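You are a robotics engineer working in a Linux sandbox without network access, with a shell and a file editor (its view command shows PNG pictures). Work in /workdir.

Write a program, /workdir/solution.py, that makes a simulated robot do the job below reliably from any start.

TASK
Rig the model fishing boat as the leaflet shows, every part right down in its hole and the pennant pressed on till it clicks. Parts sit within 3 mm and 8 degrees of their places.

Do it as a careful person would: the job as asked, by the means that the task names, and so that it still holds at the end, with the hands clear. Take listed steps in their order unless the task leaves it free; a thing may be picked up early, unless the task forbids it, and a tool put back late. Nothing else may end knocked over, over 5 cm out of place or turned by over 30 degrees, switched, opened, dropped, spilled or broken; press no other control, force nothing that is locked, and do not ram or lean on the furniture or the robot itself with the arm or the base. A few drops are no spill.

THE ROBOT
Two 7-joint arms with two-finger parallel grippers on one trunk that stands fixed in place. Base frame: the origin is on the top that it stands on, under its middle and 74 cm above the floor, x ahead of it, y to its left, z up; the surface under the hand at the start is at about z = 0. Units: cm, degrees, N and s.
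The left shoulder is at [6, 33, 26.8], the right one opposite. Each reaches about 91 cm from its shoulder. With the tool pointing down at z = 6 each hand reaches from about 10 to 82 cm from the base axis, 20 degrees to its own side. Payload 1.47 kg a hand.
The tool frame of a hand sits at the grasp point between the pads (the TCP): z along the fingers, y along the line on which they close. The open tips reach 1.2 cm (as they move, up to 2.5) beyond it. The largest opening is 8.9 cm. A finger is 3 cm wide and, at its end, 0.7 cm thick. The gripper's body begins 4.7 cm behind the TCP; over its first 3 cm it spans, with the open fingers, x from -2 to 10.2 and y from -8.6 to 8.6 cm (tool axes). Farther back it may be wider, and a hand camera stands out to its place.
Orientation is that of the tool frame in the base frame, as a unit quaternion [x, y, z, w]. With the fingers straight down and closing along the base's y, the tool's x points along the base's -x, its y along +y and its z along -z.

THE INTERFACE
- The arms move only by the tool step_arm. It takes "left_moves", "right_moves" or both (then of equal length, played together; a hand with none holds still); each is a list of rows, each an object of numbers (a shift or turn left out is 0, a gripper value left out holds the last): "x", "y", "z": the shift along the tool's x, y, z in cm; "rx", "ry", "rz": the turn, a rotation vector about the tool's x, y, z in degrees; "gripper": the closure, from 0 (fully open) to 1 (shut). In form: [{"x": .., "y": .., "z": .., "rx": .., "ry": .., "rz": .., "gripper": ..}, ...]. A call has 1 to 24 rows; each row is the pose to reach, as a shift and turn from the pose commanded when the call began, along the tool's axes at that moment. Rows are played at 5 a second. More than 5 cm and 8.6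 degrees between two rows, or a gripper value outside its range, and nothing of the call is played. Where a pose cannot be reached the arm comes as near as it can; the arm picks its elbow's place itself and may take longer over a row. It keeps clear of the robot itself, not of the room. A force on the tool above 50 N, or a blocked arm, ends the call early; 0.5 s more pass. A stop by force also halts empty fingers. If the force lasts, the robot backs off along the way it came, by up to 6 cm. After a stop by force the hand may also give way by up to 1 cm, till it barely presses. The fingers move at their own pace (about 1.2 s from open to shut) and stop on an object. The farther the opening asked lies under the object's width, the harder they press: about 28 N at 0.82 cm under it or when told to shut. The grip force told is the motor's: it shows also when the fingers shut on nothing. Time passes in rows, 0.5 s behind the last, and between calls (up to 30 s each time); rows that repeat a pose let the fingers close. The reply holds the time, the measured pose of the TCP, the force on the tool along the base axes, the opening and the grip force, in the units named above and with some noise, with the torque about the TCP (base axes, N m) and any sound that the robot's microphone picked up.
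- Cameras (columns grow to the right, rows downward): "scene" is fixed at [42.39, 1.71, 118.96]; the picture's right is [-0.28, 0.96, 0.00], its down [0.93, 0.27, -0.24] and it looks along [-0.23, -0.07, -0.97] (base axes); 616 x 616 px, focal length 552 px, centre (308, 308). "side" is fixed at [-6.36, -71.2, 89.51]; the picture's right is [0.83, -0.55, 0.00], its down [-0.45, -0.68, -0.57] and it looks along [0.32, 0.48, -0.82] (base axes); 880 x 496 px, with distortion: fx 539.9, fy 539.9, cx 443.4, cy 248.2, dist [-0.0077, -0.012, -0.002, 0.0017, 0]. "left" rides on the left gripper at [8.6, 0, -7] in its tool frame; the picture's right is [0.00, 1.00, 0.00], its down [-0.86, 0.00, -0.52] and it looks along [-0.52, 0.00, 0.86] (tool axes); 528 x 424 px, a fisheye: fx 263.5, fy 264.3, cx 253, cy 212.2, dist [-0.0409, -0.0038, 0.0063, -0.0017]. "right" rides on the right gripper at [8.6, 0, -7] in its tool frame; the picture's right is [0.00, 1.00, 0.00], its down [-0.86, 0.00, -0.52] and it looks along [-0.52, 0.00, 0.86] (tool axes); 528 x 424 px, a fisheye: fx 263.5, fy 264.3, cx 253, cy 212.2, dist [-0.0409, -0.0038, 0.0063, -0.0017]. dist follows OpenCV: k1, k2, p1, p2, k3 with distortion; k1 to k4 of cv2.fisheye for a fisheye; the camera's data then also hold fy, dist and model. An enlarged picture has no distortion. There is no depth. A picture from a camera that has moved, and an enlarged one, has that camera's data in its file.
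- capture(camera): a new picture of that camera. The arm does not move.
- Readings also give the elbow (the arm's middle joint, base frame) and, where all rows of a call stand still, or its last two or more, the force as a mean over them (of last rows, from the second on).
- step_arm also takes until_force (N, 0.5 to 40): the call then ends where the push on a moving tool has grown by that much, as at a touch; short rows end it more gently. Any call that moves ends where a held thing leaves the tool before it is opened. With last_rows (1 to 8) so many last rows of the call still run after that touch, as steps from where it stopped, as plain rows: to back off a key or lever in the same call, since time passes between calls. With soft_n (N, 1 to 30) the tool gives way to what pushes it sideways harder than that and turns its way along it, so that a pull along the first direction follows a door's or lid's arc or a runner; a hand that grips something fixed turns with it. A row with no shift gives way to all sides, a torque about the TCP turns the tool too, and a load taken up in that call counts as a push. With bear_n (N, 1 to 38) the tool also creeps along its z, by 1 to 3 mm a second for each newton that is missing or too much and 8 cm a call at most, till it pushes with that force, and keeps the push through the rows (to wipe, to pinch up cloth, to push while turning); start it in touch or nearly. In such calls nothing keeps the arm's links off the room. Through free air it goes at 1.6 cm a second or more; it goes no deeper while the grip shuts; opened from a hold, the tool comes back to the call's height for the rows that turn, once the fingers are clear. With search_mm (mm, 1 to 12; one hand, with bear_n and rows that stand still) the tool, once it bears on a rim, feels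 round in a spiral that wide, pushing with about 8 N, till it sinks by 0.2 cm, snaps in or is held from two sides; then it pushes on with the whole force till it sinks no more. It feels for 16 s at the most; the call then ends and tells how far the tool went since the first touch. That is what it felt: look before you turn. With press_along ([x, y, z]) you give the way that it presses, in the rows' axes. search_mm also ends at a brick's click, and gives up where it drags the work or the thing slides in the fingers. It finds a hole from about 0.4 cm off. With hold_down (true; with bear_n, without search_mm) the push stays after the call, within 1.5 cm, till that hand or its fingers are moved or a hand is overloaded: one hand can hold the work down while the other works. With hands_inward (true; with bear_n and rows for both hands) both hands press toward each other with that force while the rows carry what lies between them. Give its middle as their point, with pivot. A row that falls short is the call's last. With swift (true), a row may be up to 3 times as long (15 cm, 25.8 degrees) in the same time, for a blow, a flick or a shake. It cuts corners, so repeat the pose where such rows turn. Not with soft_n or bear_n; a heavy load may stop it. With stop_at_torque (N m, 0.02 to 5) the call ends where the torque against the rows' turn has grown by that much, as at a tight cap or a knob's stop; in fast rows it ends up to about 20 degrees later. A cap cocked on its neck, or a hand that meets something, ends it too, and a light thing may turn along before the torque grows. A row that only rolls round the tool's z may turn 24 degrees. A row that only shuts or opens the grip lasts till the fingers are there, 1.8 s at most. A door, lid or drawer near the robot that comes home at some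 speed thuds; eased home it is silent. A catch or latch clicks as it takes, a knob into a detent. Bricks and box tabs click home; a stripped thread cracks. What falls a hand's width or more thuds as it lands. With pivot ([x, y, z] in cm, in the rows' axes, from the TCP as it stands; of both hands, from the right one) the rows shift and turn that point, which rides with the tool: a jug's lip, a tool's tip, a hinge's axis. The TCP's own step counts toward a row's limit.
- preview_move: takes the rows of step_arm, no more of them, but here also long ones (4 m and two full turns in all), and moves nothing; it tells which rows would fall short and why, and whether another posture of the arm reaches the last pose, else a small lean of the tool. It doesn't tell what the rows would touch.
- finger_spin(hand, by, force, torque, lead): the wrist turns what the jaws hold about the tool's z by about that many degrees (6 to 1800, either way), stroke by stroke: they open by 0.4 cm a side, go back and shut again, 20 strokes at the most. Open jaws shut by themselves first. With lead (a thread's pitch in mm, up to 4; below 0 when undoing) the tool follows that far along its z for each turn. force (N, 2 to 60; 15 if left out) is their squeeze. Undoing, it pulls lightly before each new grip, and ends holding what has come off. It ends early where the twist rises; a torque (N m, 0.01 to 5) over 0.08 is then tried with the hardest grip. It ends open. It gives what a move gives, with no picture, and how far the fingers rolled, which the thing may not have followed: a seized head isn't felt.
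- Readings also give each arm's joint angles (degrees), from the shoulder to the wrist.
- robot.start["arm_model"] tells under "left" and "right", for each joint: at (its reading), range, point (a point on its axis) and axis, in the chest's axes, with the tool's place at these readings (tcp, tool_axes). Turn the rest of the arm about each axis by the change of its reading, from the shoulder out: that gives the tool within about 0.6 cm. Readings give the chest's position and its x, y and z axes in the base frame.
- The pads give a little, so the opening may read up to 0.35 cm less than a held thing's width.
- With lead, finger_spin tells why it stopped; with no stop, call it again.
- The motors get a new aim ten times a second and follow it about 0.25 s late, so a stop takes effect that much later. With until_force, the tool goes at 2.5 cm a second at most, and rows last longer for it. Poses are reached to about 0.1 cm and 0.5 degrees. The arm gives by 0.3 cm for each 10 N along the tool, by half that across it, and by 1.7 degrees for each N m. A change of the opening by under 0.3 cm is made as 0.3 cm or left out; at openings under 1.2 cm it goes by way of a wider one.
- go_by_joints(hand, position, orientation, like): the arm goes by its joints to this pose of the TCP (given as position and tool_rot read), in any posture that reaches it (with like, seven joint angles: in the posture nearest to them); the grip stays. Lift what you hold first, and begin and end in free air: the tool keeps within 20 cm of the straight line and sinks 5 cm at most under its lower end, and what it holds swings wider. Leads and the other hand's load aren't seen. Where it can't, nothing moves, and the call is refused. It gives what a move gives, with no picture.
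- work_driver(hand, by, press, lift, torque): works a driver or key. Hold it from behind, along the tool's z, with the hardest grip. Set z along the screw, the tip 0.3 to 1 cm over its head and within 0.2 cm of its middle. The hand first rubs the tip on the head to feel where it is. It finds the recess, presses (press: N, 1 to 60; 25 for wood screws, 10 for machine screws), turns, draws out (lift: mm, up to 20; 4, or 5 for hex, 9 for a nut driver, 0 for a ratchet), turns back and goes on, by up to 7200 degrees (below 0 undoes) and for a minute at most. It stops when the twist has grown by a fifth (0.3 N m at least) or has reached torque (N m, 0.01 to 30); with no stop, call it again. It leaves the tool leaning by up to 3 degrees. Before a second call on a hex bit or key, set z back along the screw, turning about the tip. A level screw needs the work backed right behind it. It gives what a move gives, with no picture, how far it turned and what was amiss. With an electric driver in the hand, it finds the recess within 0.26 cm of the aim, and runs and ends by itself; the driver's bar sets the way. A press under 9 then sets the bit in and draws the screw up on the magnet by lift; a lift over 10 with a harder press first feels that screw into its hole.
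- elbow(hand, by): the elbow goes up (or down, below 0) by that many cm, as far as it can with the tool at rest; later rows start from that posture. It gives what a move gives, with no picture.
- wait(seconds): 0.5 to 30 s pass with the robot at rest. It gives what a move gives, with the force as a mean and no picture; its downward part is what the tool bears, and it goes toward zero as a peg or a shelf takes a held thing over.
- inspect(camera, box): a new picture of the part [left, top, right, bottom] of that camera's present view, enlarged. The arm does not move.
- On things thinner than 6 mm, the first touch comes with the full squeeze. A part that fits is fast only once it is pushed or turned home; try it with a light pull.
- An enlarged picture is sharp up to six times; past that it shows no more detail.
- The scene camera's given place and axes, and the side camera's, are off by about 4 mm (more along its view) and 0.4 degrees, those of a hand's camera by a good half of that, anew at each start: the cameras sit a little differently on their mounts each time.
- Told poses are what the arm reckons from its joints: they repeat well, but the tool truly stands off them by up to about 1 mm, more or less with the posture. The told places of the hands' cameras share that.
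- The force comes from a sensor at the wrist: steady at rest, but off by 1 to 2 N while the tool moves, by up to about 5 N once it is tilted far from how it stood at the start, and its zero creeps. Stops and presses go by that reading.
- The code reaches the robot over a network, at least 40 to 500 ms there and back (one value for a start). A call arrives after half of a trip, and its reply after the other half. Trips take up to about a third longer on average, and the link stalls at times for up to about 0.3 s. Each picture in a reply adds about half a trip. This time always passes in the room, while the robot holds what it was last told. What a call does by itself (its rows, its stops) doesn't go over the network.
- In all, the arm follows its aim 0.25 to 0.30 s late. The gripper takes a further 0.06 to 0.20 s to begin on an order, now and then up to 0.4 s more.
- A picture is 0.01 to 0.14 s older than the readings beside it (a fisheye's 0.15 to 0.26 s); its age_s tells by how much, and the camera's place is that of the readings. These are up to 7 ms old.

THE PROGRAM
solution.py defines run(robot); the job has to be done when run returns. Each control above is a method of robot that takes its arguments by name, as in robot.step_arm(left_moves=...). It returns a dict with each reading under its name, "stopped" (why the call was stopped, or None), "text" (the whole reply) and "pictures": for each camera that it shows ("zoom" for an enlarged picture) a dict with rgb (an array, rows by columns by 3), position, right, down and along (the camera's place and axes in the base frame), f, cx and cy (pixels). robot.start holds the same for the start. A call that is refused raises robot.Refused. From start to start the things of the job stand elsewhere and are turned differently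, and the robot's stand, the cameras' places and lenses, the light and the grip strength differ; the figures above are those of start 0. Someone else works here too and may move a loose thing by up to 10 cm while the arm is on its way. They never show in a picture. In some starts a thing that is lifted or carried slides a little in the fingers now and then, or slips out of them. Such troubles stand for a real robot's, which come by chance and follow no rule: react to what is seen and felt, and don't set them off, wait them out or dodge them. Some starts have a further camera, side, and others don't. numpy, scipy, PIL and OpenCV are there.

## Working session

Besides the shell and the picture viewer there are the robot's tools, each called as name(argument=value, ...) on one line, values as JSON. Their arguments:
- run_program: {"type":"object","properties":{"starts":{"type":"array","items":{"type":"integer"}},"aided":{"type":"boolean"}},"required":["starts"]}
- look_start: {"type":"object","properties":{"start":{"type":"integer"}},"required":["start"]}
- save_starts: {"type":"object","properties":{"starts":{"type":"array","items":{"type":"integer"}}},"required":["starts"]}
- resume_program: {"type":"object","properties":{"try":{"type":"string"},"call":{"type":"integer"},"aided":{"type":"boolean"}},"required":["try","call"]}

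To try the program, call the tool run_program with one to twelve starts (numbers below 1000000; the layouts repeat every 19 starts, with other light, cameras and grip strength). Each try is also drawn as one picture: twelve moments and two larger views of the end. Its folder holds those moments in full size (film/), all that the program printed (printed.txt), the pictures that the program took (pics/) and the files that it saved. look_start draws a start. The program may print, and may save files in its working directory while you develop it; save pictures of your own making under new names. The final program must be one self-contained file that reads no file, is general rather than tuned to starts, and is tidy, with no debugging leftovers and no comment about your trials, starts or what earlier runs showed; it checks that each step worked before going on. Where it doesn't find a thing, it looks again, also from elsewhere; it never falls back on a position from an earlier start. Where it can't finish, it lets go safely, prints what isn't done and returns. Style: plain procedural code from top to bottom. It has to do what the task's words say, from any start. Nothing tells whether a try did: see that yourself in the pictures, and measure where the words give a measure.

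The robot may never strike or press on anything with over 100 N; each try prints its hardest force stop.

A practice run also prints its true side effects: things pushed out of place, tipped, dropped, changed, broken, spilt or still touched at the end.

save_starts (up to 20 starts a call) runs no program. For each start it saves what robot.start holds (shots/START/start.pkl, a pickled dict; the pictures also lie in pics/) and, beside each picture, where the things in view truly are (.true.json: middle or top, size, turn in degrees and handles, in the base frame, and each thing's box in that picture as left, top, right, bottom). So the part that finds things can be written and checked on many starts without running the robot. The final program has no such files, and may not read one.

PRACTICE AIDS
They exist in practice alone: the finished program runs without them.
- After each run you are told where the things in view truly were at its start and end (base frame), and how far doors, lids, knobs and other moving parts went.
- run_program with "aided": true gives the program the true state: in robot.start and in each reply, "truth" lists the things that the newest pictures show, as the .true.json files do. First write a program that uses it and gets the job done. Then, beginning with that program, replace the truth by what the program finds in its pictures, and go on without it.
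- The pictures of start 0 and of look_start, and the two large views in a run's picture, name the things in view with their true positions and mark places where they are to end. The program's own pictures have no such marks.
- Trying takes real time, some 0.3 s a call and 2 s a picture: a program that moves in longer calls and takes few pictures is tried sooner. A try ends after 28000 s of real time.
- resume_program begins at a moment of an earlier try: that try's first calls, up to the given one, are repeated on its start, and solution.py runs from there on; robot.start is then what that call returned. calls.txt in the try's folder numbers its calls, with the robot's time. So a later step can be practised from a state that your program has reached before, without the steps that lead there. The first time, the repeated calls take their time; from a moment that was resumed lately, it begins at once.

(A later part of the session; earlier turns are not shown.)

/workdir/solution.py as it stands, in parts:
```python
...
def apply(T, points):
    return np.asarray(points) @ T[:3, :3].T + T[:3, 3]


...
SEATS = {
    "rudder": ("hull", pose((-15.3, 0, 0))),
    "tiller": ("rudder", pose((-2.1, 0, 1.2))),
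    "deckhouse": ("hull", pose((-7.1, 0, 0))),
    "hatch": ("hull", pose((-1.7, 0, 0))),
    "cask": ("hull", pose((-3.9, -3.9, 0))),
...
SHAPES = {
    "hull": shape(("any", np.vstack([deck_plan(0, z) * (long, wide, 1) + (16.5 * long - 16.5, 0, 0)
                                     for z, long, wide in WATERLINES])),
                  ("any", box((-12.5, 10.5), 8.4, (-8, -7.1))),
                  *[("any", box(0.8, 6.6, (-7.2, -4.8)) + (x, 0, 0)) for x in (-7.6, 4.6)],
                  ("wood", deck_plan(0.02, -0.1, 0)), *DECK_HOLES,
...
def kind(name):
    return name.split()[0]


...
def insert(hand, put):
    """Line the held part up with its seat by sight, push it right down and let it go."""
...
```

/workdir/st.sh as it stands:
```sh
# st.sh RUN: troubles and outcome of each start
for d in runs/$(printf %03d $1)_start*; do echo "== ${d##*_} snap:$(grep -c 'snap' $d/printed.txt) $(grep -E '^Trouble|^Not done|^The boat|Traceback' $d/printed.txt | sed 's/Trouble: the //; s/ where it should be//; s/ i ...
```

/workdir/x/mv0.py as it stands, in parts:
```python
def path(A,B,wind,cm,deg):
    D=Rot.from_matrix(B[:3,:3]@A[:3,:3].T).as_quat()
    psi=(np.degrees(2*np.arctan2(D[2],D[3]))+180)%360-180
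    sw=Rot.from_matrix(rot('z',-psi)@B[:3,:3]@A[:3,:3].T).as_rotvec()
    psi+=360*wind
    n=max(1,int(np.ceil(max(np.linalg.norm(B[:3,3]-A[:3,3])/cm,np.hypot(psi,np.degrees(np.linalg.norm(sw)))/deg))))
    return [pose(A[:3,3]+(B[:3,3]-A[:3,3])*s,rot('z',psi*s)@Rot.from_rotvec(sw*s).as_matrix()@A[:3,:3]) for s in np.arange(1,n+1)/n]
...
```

```bash
cd /workdir && cp solution.py x/solution_final53.py && cat x/seats.py | head -60; ls runs/053_start242; sh st.sh 53
```

```text
import glob,re,sys,collections
import numpy as np
H=collections.defaultdict(list)
for d in sorted(sum([glob.glob(f'runs/{r}_start*') for r in sys.argv[1:]],[])):
    for l in open(d+'/printed.txt'):
        if l.startswith('  SEAT'):
            a,b=[np.array(x.split(),float) for x in re.findall(r'\[([^]]*)\]',l)]
            H[l.split()[1]].append((np.hypot(*a[:2]),a[2],np.linalg.norm(b)))
            if np.linalg.norm(a)>.15 or np.linalg.norm(b)>4.5:print(d[5:],l.strip())
for k,v in H.items():
    v=np.array(v);print(k,len(v),*np.percentile(v,[50,90,100],axis=0).T.round(2))
calls.txt
film
film.png
pics
printed.txt
solution.py
== start234 snap:0 deckhouse has slid. pennant has slid. The boat is rigged. 
== start235 snap:0 cask is not. 3 cask has slid. The boat is rigged. 
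== start236 snap:0 jib has slid. The boat is rigged. 
== start237 snap:0 The boat is rigged. 
== start238 snap:0 The boat is rigged. 
== start239 snap:0 The boat is rigged. 
== start240 snap:0 mainsail has slid. The boat is rigged. 
== start241 snap:0 The boat is rigged. 
== start242 snap:0 tiller is not. cask has slipped out. mizzen has slipped out. pennant has slid. The boat is rigged. 
== start243 snap:0 jib has slid. The boat is rigged. 
== start244 snap:0 tiller has slid. hatch has slid. The boat is rigged. 
== start245 snap:0 hull is not. pole 2 has slid. The boat is rigged. 
```

View /workdir/runs/053_start242/film.png

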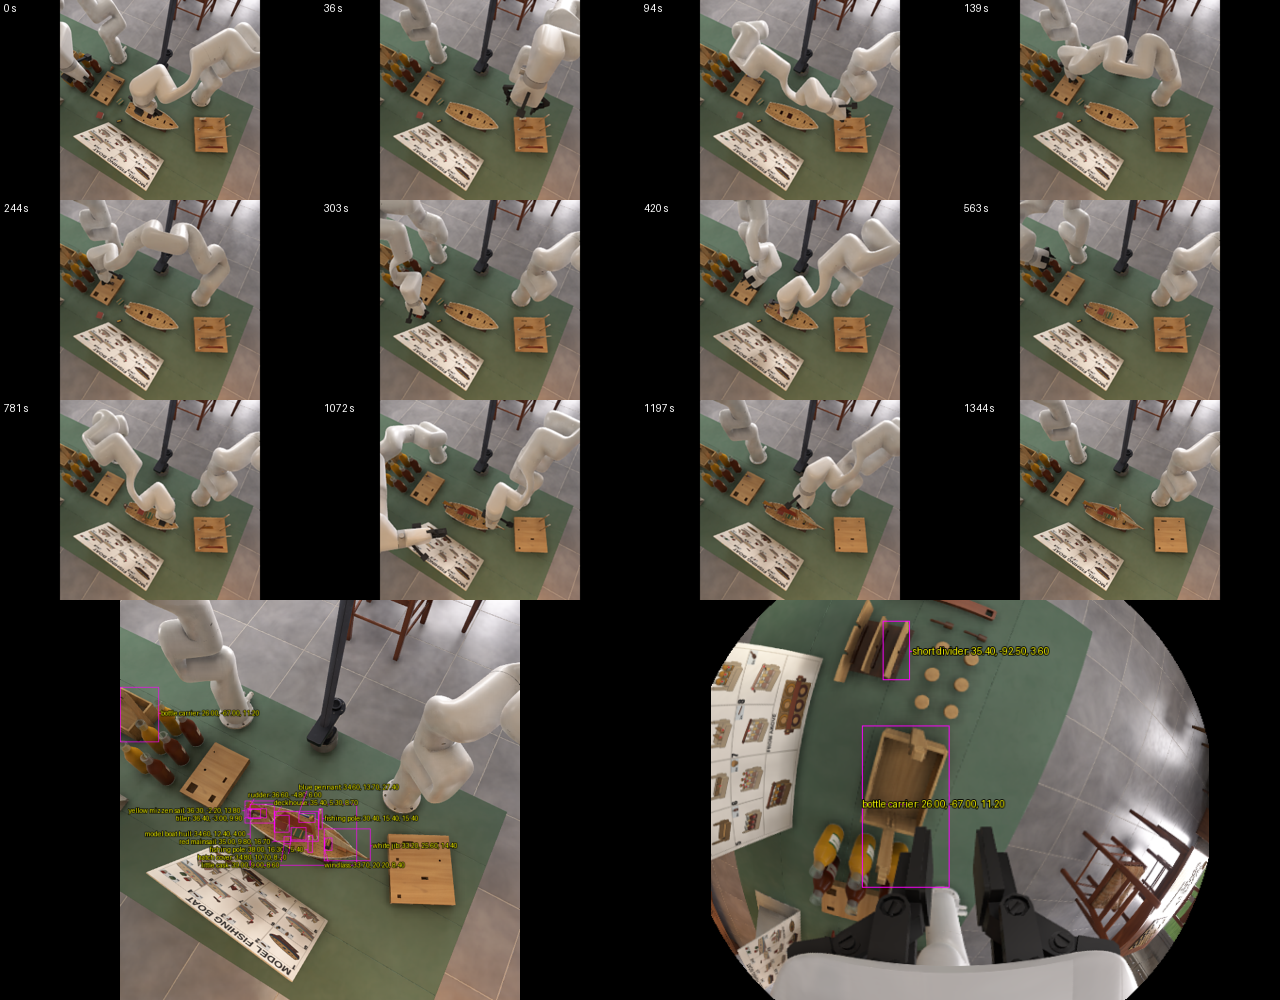

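```bash
cd /workdir && cat > /tmp/chk.py <<'E'
import numpy as np
names="main jib mizzen poleA poleB deckhouse hatch windlass cask rudder tiller pennant".split()
D={
234:"22.6 54.0 4 -159|25.1 55.0 16.7 -159|10.2 49.2 14.4 -159|36.3 59.3 13.8 -159|18.0 56.3 15.4 0|20.7 49.2 15.4 0|29.2 56.5 8.7 -159|24.2 54.6 8.2 21|15.3 51.2 8.4 21|24.9 59.1 8.6 0|38.7 60.2 6 -159|37.0 59.6 9.9 -159|21.3 53.7 27.4 -156",
235:"23.8 11.2 4 -147|26.0 12.7 16.7 -147|12.7 3.9 14.4 -147|36.1 19.2 13.8 -147|18.8 12.5 15.4 0|22.9 6.1 15.4 0|29.7 15.1 8.7 -147|25.2 12.1 8.2 33|17.2 6.9 8.4 33|24.9 16.6 8.6 0|38.2 20.6 6 -147|36.8 19.6 9.9 -144|22.6 10.5 27.4 -147",
236:"18.2 13.9 4 1|15.6 13.7 16.7 1|31.5 14.2 14.4 1|3.6 13.4 13.8 1|21.8 10.1 15.4 0|21.6 17.7 15.4 0|11.1 13.6 8.7 -179|16.5 13.8 8.2 1|26.1 14.0 8.4 2|14.4 9.9 8.6 0|1.0 13.4 6 1|2.7 13.4 9.9 1|19.6 13.8 27.4 1",
237:"26.5 10.7 4 111|27.4 8.2 16.7 111|21.8 23.1 14.4 111|31.8 -2.9 13.8 111|28.9 15.4 15.4 0|21.7 12.6 15.4 0|29.1 4.1 8.7 111|27.1 9.1 8.2 -69|23.7 18.1 8.4 111|31.5 8.5 8.6 0|32.7 -5.4 6 111|32.1 -3.7 9.9 111|25.9 11.9 27.4 109",
238:"18.5 19.2 4 174|21.1 19.0 16.7 174|5.2 20.7 14.4 173|33.0 17.6 13.8 174|15.4 23.4 15.4 0|14.6 15.8 15.4 0|25.5 18.4 8.7 174|20.1 19.0 8.2 -6|10.6 20.1 8.4 173|22.8 22.7 8.6 0|35.6 17.3 6 174|33.9 17.5 9.9 173|17.1 19.5 27.4 174",
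239:"35.4 3.6 4 -61|34.1 5.9 16.7 -61|41.9 -8.0 14.4 -61|28.2 16.4 13.8 -61|33.7 -1.3 15.4 0|40.4 2.4 15.4 0|31.9 9.8 8.7 119|34.6 5.1 8.2 119|39.2 -3.3 8.4 119|30.1 5.1 8.6 0|27.0 18.7 6 -61|27.8 17.2 9.9 -61|36.0 2.4 27.4 -61",
240:"28.3 10.2 4 -87|28.2 12.9 16.7 -87|29.1 -3.1 14.4 -87|27.4 24.8 13.8 -87|24.7 6.5 15.4 0|32.4 6.9 15.4 0|27.9 17.3 8.7 -86|28.3 11.9 8.2 -87|28.8 2.3 8.4 -87|24.2 13.9 8.6 0|27.3 27.5 6 -87|27.4 25.7 9.9 -87|28.6 8.9 27.4 -88",
241:"22.8 21.1 4 -178|25.5 21.2 16.7 -178|9.5 20.7 14.4 -179|37.5 21.5 13.8 -178|19.2 24.8 15.4 0|19.4 17.2 15.4 0|29.9 21.3 8.7 2|24.5 21.1 8.2 2|14.9 20.8 8.4 2|26.6 25.1 8.6 0|40.1 21.6 6 -178|38.3 21.6 9.9 -179|21.5 21.2 27.4 -178",
242:"34.6 12.4 4 96|35.0 9.8 16.7 96|33.2 25.6 14.4 97|36.3 -2.2 13.8 96|38.0 16.3 15.4 0|30.4 15.4 15.4 0|35.4 5.3 8.7 96|34.8 10.7 8.2 97|33.7 20.2 8.4 97|39.0 9.0 8.6 0|36.6 -4.8 6 96|36.4 -3.0 9.9 96|34.6 13.7 27.4 97",
243:"22.9 19.8 4 -97|23.2 22.4 16.7 -97|21.3 6.6 14.4 -97|24.6 34.3 13.8 -97|18.7 16.7 15.4 0|26.3 15.8 15.4 0|23.8 26.8 8.7 -97|23.1 21.4 8.2 -97|21.9 11.9 8.4 -97|19.5 24.1 8.6 0|25.0 36.9 6 -97|24.8 35.1 9.9 -97|22.8 18.4 27.4 -96",
244:"30.7 5.6 4 85|30.5 3.0 16.7 85|31.9 18.9 14.4 85|29.4 -9.0 13.8 85|34.8 8.7 15.4 0|27.2 9.4 15.4 0|30.1 -1.4 8.7 85|30.5 3.9 8.2 85|31.4 13.5 8.4 -95|34.2 1.4 8.6 0|29.1 -11.5 6 85|29.3 -9.8 9.9 85|30.8 7.0 27.4 85",
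245:"18.2 13.6 4 172|20.8 13.3 16.7 172|5.0 15.4 14.4 172|32.7 11.6 13.8 172|15.3 17.8 15.4 0|14.2 10.3 15.4 0|25.2 12.6 8.7 172|19.9 13.3 8.2 -8|10.4 14.7 8.4 172|22.6 16.9 8.6 0|35.3 11.2 6 172|33.5 11.5 9.9 172|16.9 13.8 27.4 171"}
L=[];Y=[]
for s,t in D.items():
    a=np.array([r.split() for r in t.split('|')],float);h=a[0];c,sn=np.cos(np.radians(h[3])),np.sin(np.radians(h[3]))
    d=a[1:,:3]-h[:3]*(1,1,0);L.append(np.c_[d[:,0]*c+d[:,1]*sn,-d[:,0]*sn+d[:,1]*c,d[:,2]]);Y.append(a[1:,3]-h[3])
L=np.array(L);Y=np.array(Y);m=np.median(L,0)
for i,n in enumerate(names):
    per=180 if n in("deckhouse","hatch","windlass") else 360
    y=abs((Y[:,i]+per/2)%per-per/2).max()
    print(n,m[i].round(2),'max dev',np.linalg.norm(L[:,i]-m[i],axis=1).max().round(2),'yaw','round' if n[:4] in('pole','cask') else y)
E
python3 /tmp/chk.py; ls runs/053_start242/film; python3 - <<'E'
import glob
from PIL import Image, ImageDraw
S=330
im=Image.new('RGB',(S*6,S*4))
for k,s in enumerate(range(234,246)):
    f=sorted(x for x in glob.glob(f'/workdir/runs/053_start{s}/film/*') )
    g=[x for x in f if Image.open(x).size==Image.open(f[0]).size]
    for j,x in enumerate((g[0],g[-1])):
        p=Image.open(x).convert('RGB');p.thumbnail((S,S));ImageDraw.Draw(p).text((3,3),f'{s} '+('first','last')[j],fill='yellow')
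        im.paste(p,(((k%3)*2+j)*S,(k//3)*S))
im.save('/workdir/v/ends53.png')
E
```

```text
main [-2.63 -0.03 16.7 ] max dev 0.13 yaw 0.0
jib [13.3   0.03 14.4 ] max dev 0.16 yaw 1.0
mizzen [-14.65  -0.06  13.8 ] max dev 0.19 yaw 0.0
poleA [ 3.5  -3.81 15.4 ] max dev 0.12 yaw round
poleB [ 3.5  3.8 15.4] max dev 0.12 yaw round
deckhouse [-7.08 -0.02  8.7 ] max dev 0.16 yaw 1.0
hatch [-1.7   0.02  8.2 ] max dev 0.09 yaw 1.0
windlass [ 7.9  -0.01  8.4 ] max dev 0.1 yaw 1.0
cask [-3.88 -3.9   8.6 ] max dev 0.12 yaw round
rudder [-17.25  -0.02   6.  ] max dev 0.19 yaw 0.0
tiller [-15.49  -0.05   9.9 ] max dev 0.18 yaw 3.0
pennant [ 1.34 -0.06 27.4 ] max dev 0.29 yaw 3.0
00_0s.png
01_36s.png
02_94s.png
03_139s.png
04_244s.png
05_303s.png
06_420s.png
07_563s.png
08_781s.png
09_1072s.png
10_1197s.png
11_1344s.png
```

View /workdir/v/ends53.png

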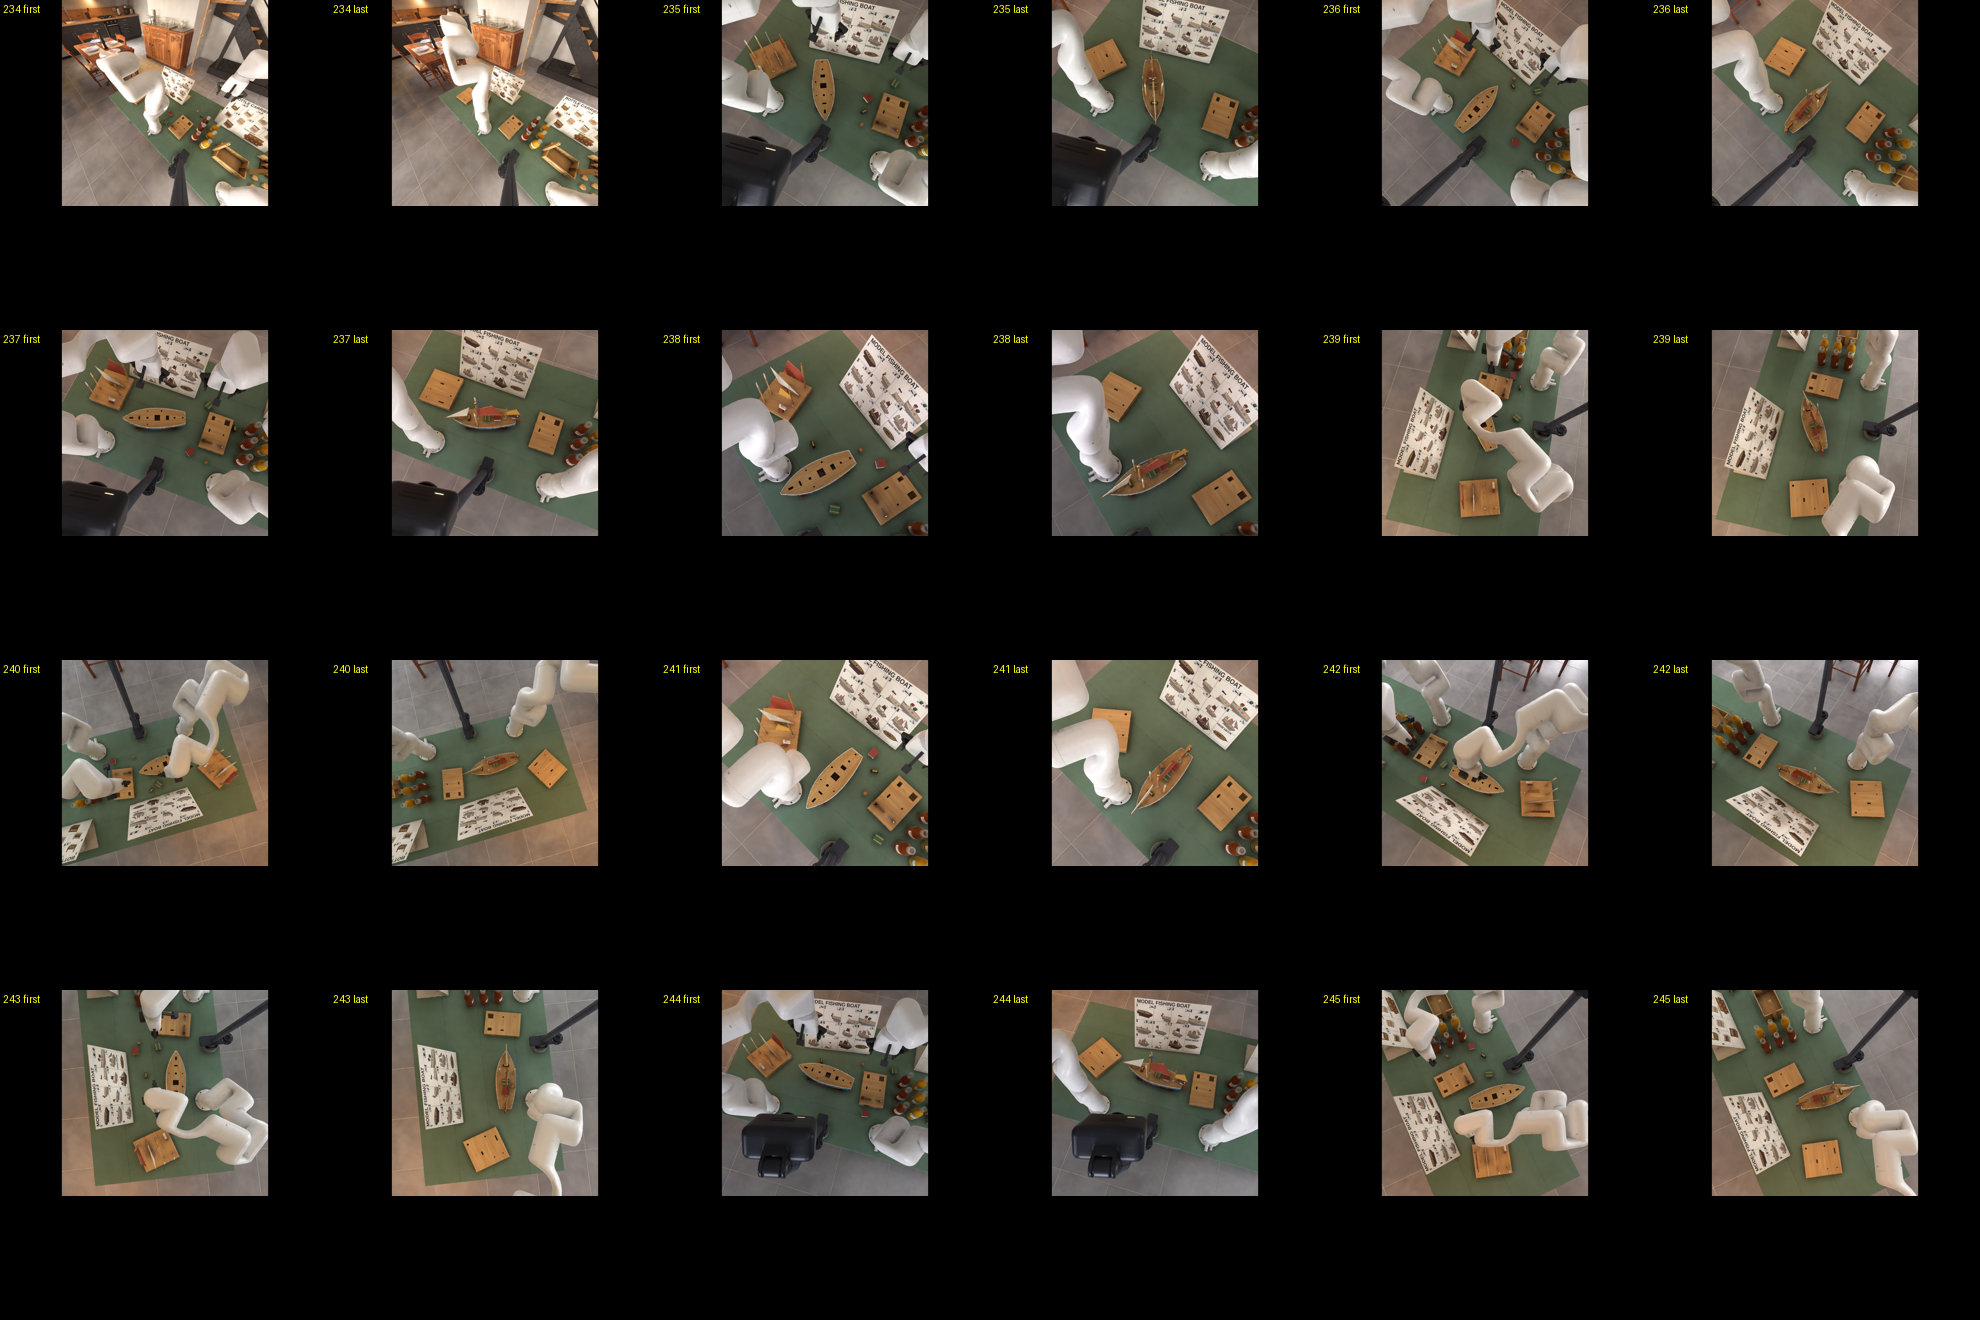

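```bash
cd /workdir && cmp solution.py runs/053_start242/solution.py && echo same; grep -nE "open\(|imwrite|imread|pickle|truth|np\.(load|save)|\.save\(|debug|TODO" solution.py; grep -n "print(" solution.py; grep -n "time\." solution.py; cat >> /tmp/chk.py <<'E'
for s,p,q in zip(D,L[:,-1],L[:,0]): print(s,'pennant',p.round(2),'main',q.round(2))
E
python3 /tmp/chk.py | tail -12; python3 - <<'E'
import sys; sys.path.insert(0,'/workdir')
import solution as s, numpy as np
for n,(on,T) in s.SEATS.items():
    W=T if on=='hull' else s.SEATS[on][1]@T
    print(n, (s.apply(W,s.SHAPES[s.kind(n)]['middle'])+(0,0,8)).round(2))
E
```

```text
same
2125:        print(f"Trouble: {trouble}.")
2160:    print(f"Not done: {', '.join(missing)}." if missing else "The boat is rigged.")
859:    time.sleep(0.25)    # pictures are older than the readings, so the arm must have stood still a while
234 pennant [ 1.32 -0.19 27.4 ] main [-2.69 -0.04 16.7 ]
235 pennant [ 1.39 -0.07 27.4 ] main [-2.66 -0.06 16.7 ]
236 pennant [ 1.4  -0.12 27.4 ] main [-2.6  -0.15 16.7 ]
237 pennant [ 1.34  0.13 27.4 ] main [-2.66  0.06 16.7 ]
238 pennant [ 1.42 -0.15 27.4 ] main [-2.61 -0.07 16.7 ]
239 pennant [ 1.34 -0.06 27.4 ] main [-2.64 -0.02 16.7 ]
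240 pennant [ 1.31  0.23 27.4 ] main [-2.7   0.04 16.7 ]
241 pennant [ 1.3  -0.15 27.4 ] main [-2.70e+00 -1.00e-02  1.67e+01]
242 pennant [ 1.29 -0.14 27.4 ] main [-2.63 -0.13 16.7 ]
243 pennant [ 1.4   0.07 27.4 ] main [-2.62 -0.02 16.7 ]
244 pennant [1.40e+00 2.00e-02 2.74e+01] main [-2.61 -0.03 16.7 ]
245 pennant [ 1.32e+00 -2.00e-02  2.74e+01] main [-2.62 -0.06 16.7 ]
rudder [-17.3    0.     6.05]
tiller [-15.36   0.     9.85]
deckhouse [-7.1  0.   8.7]
hatch [-1.7   0.    8.25]
cask [-3.9 -3.9  8.6]
windlass [7.9  0.   8.36]
mizzen [-14.43   0.    13.85]
mainsail [-2.32  0.   16.83]
jib [13.31  0.   14.33]
pole 1 [ 3.5  -3.8  15.35]
pole 2 [ 3.5   3.8  15.35]
pennant [ 2.02  0.   27.38]
```

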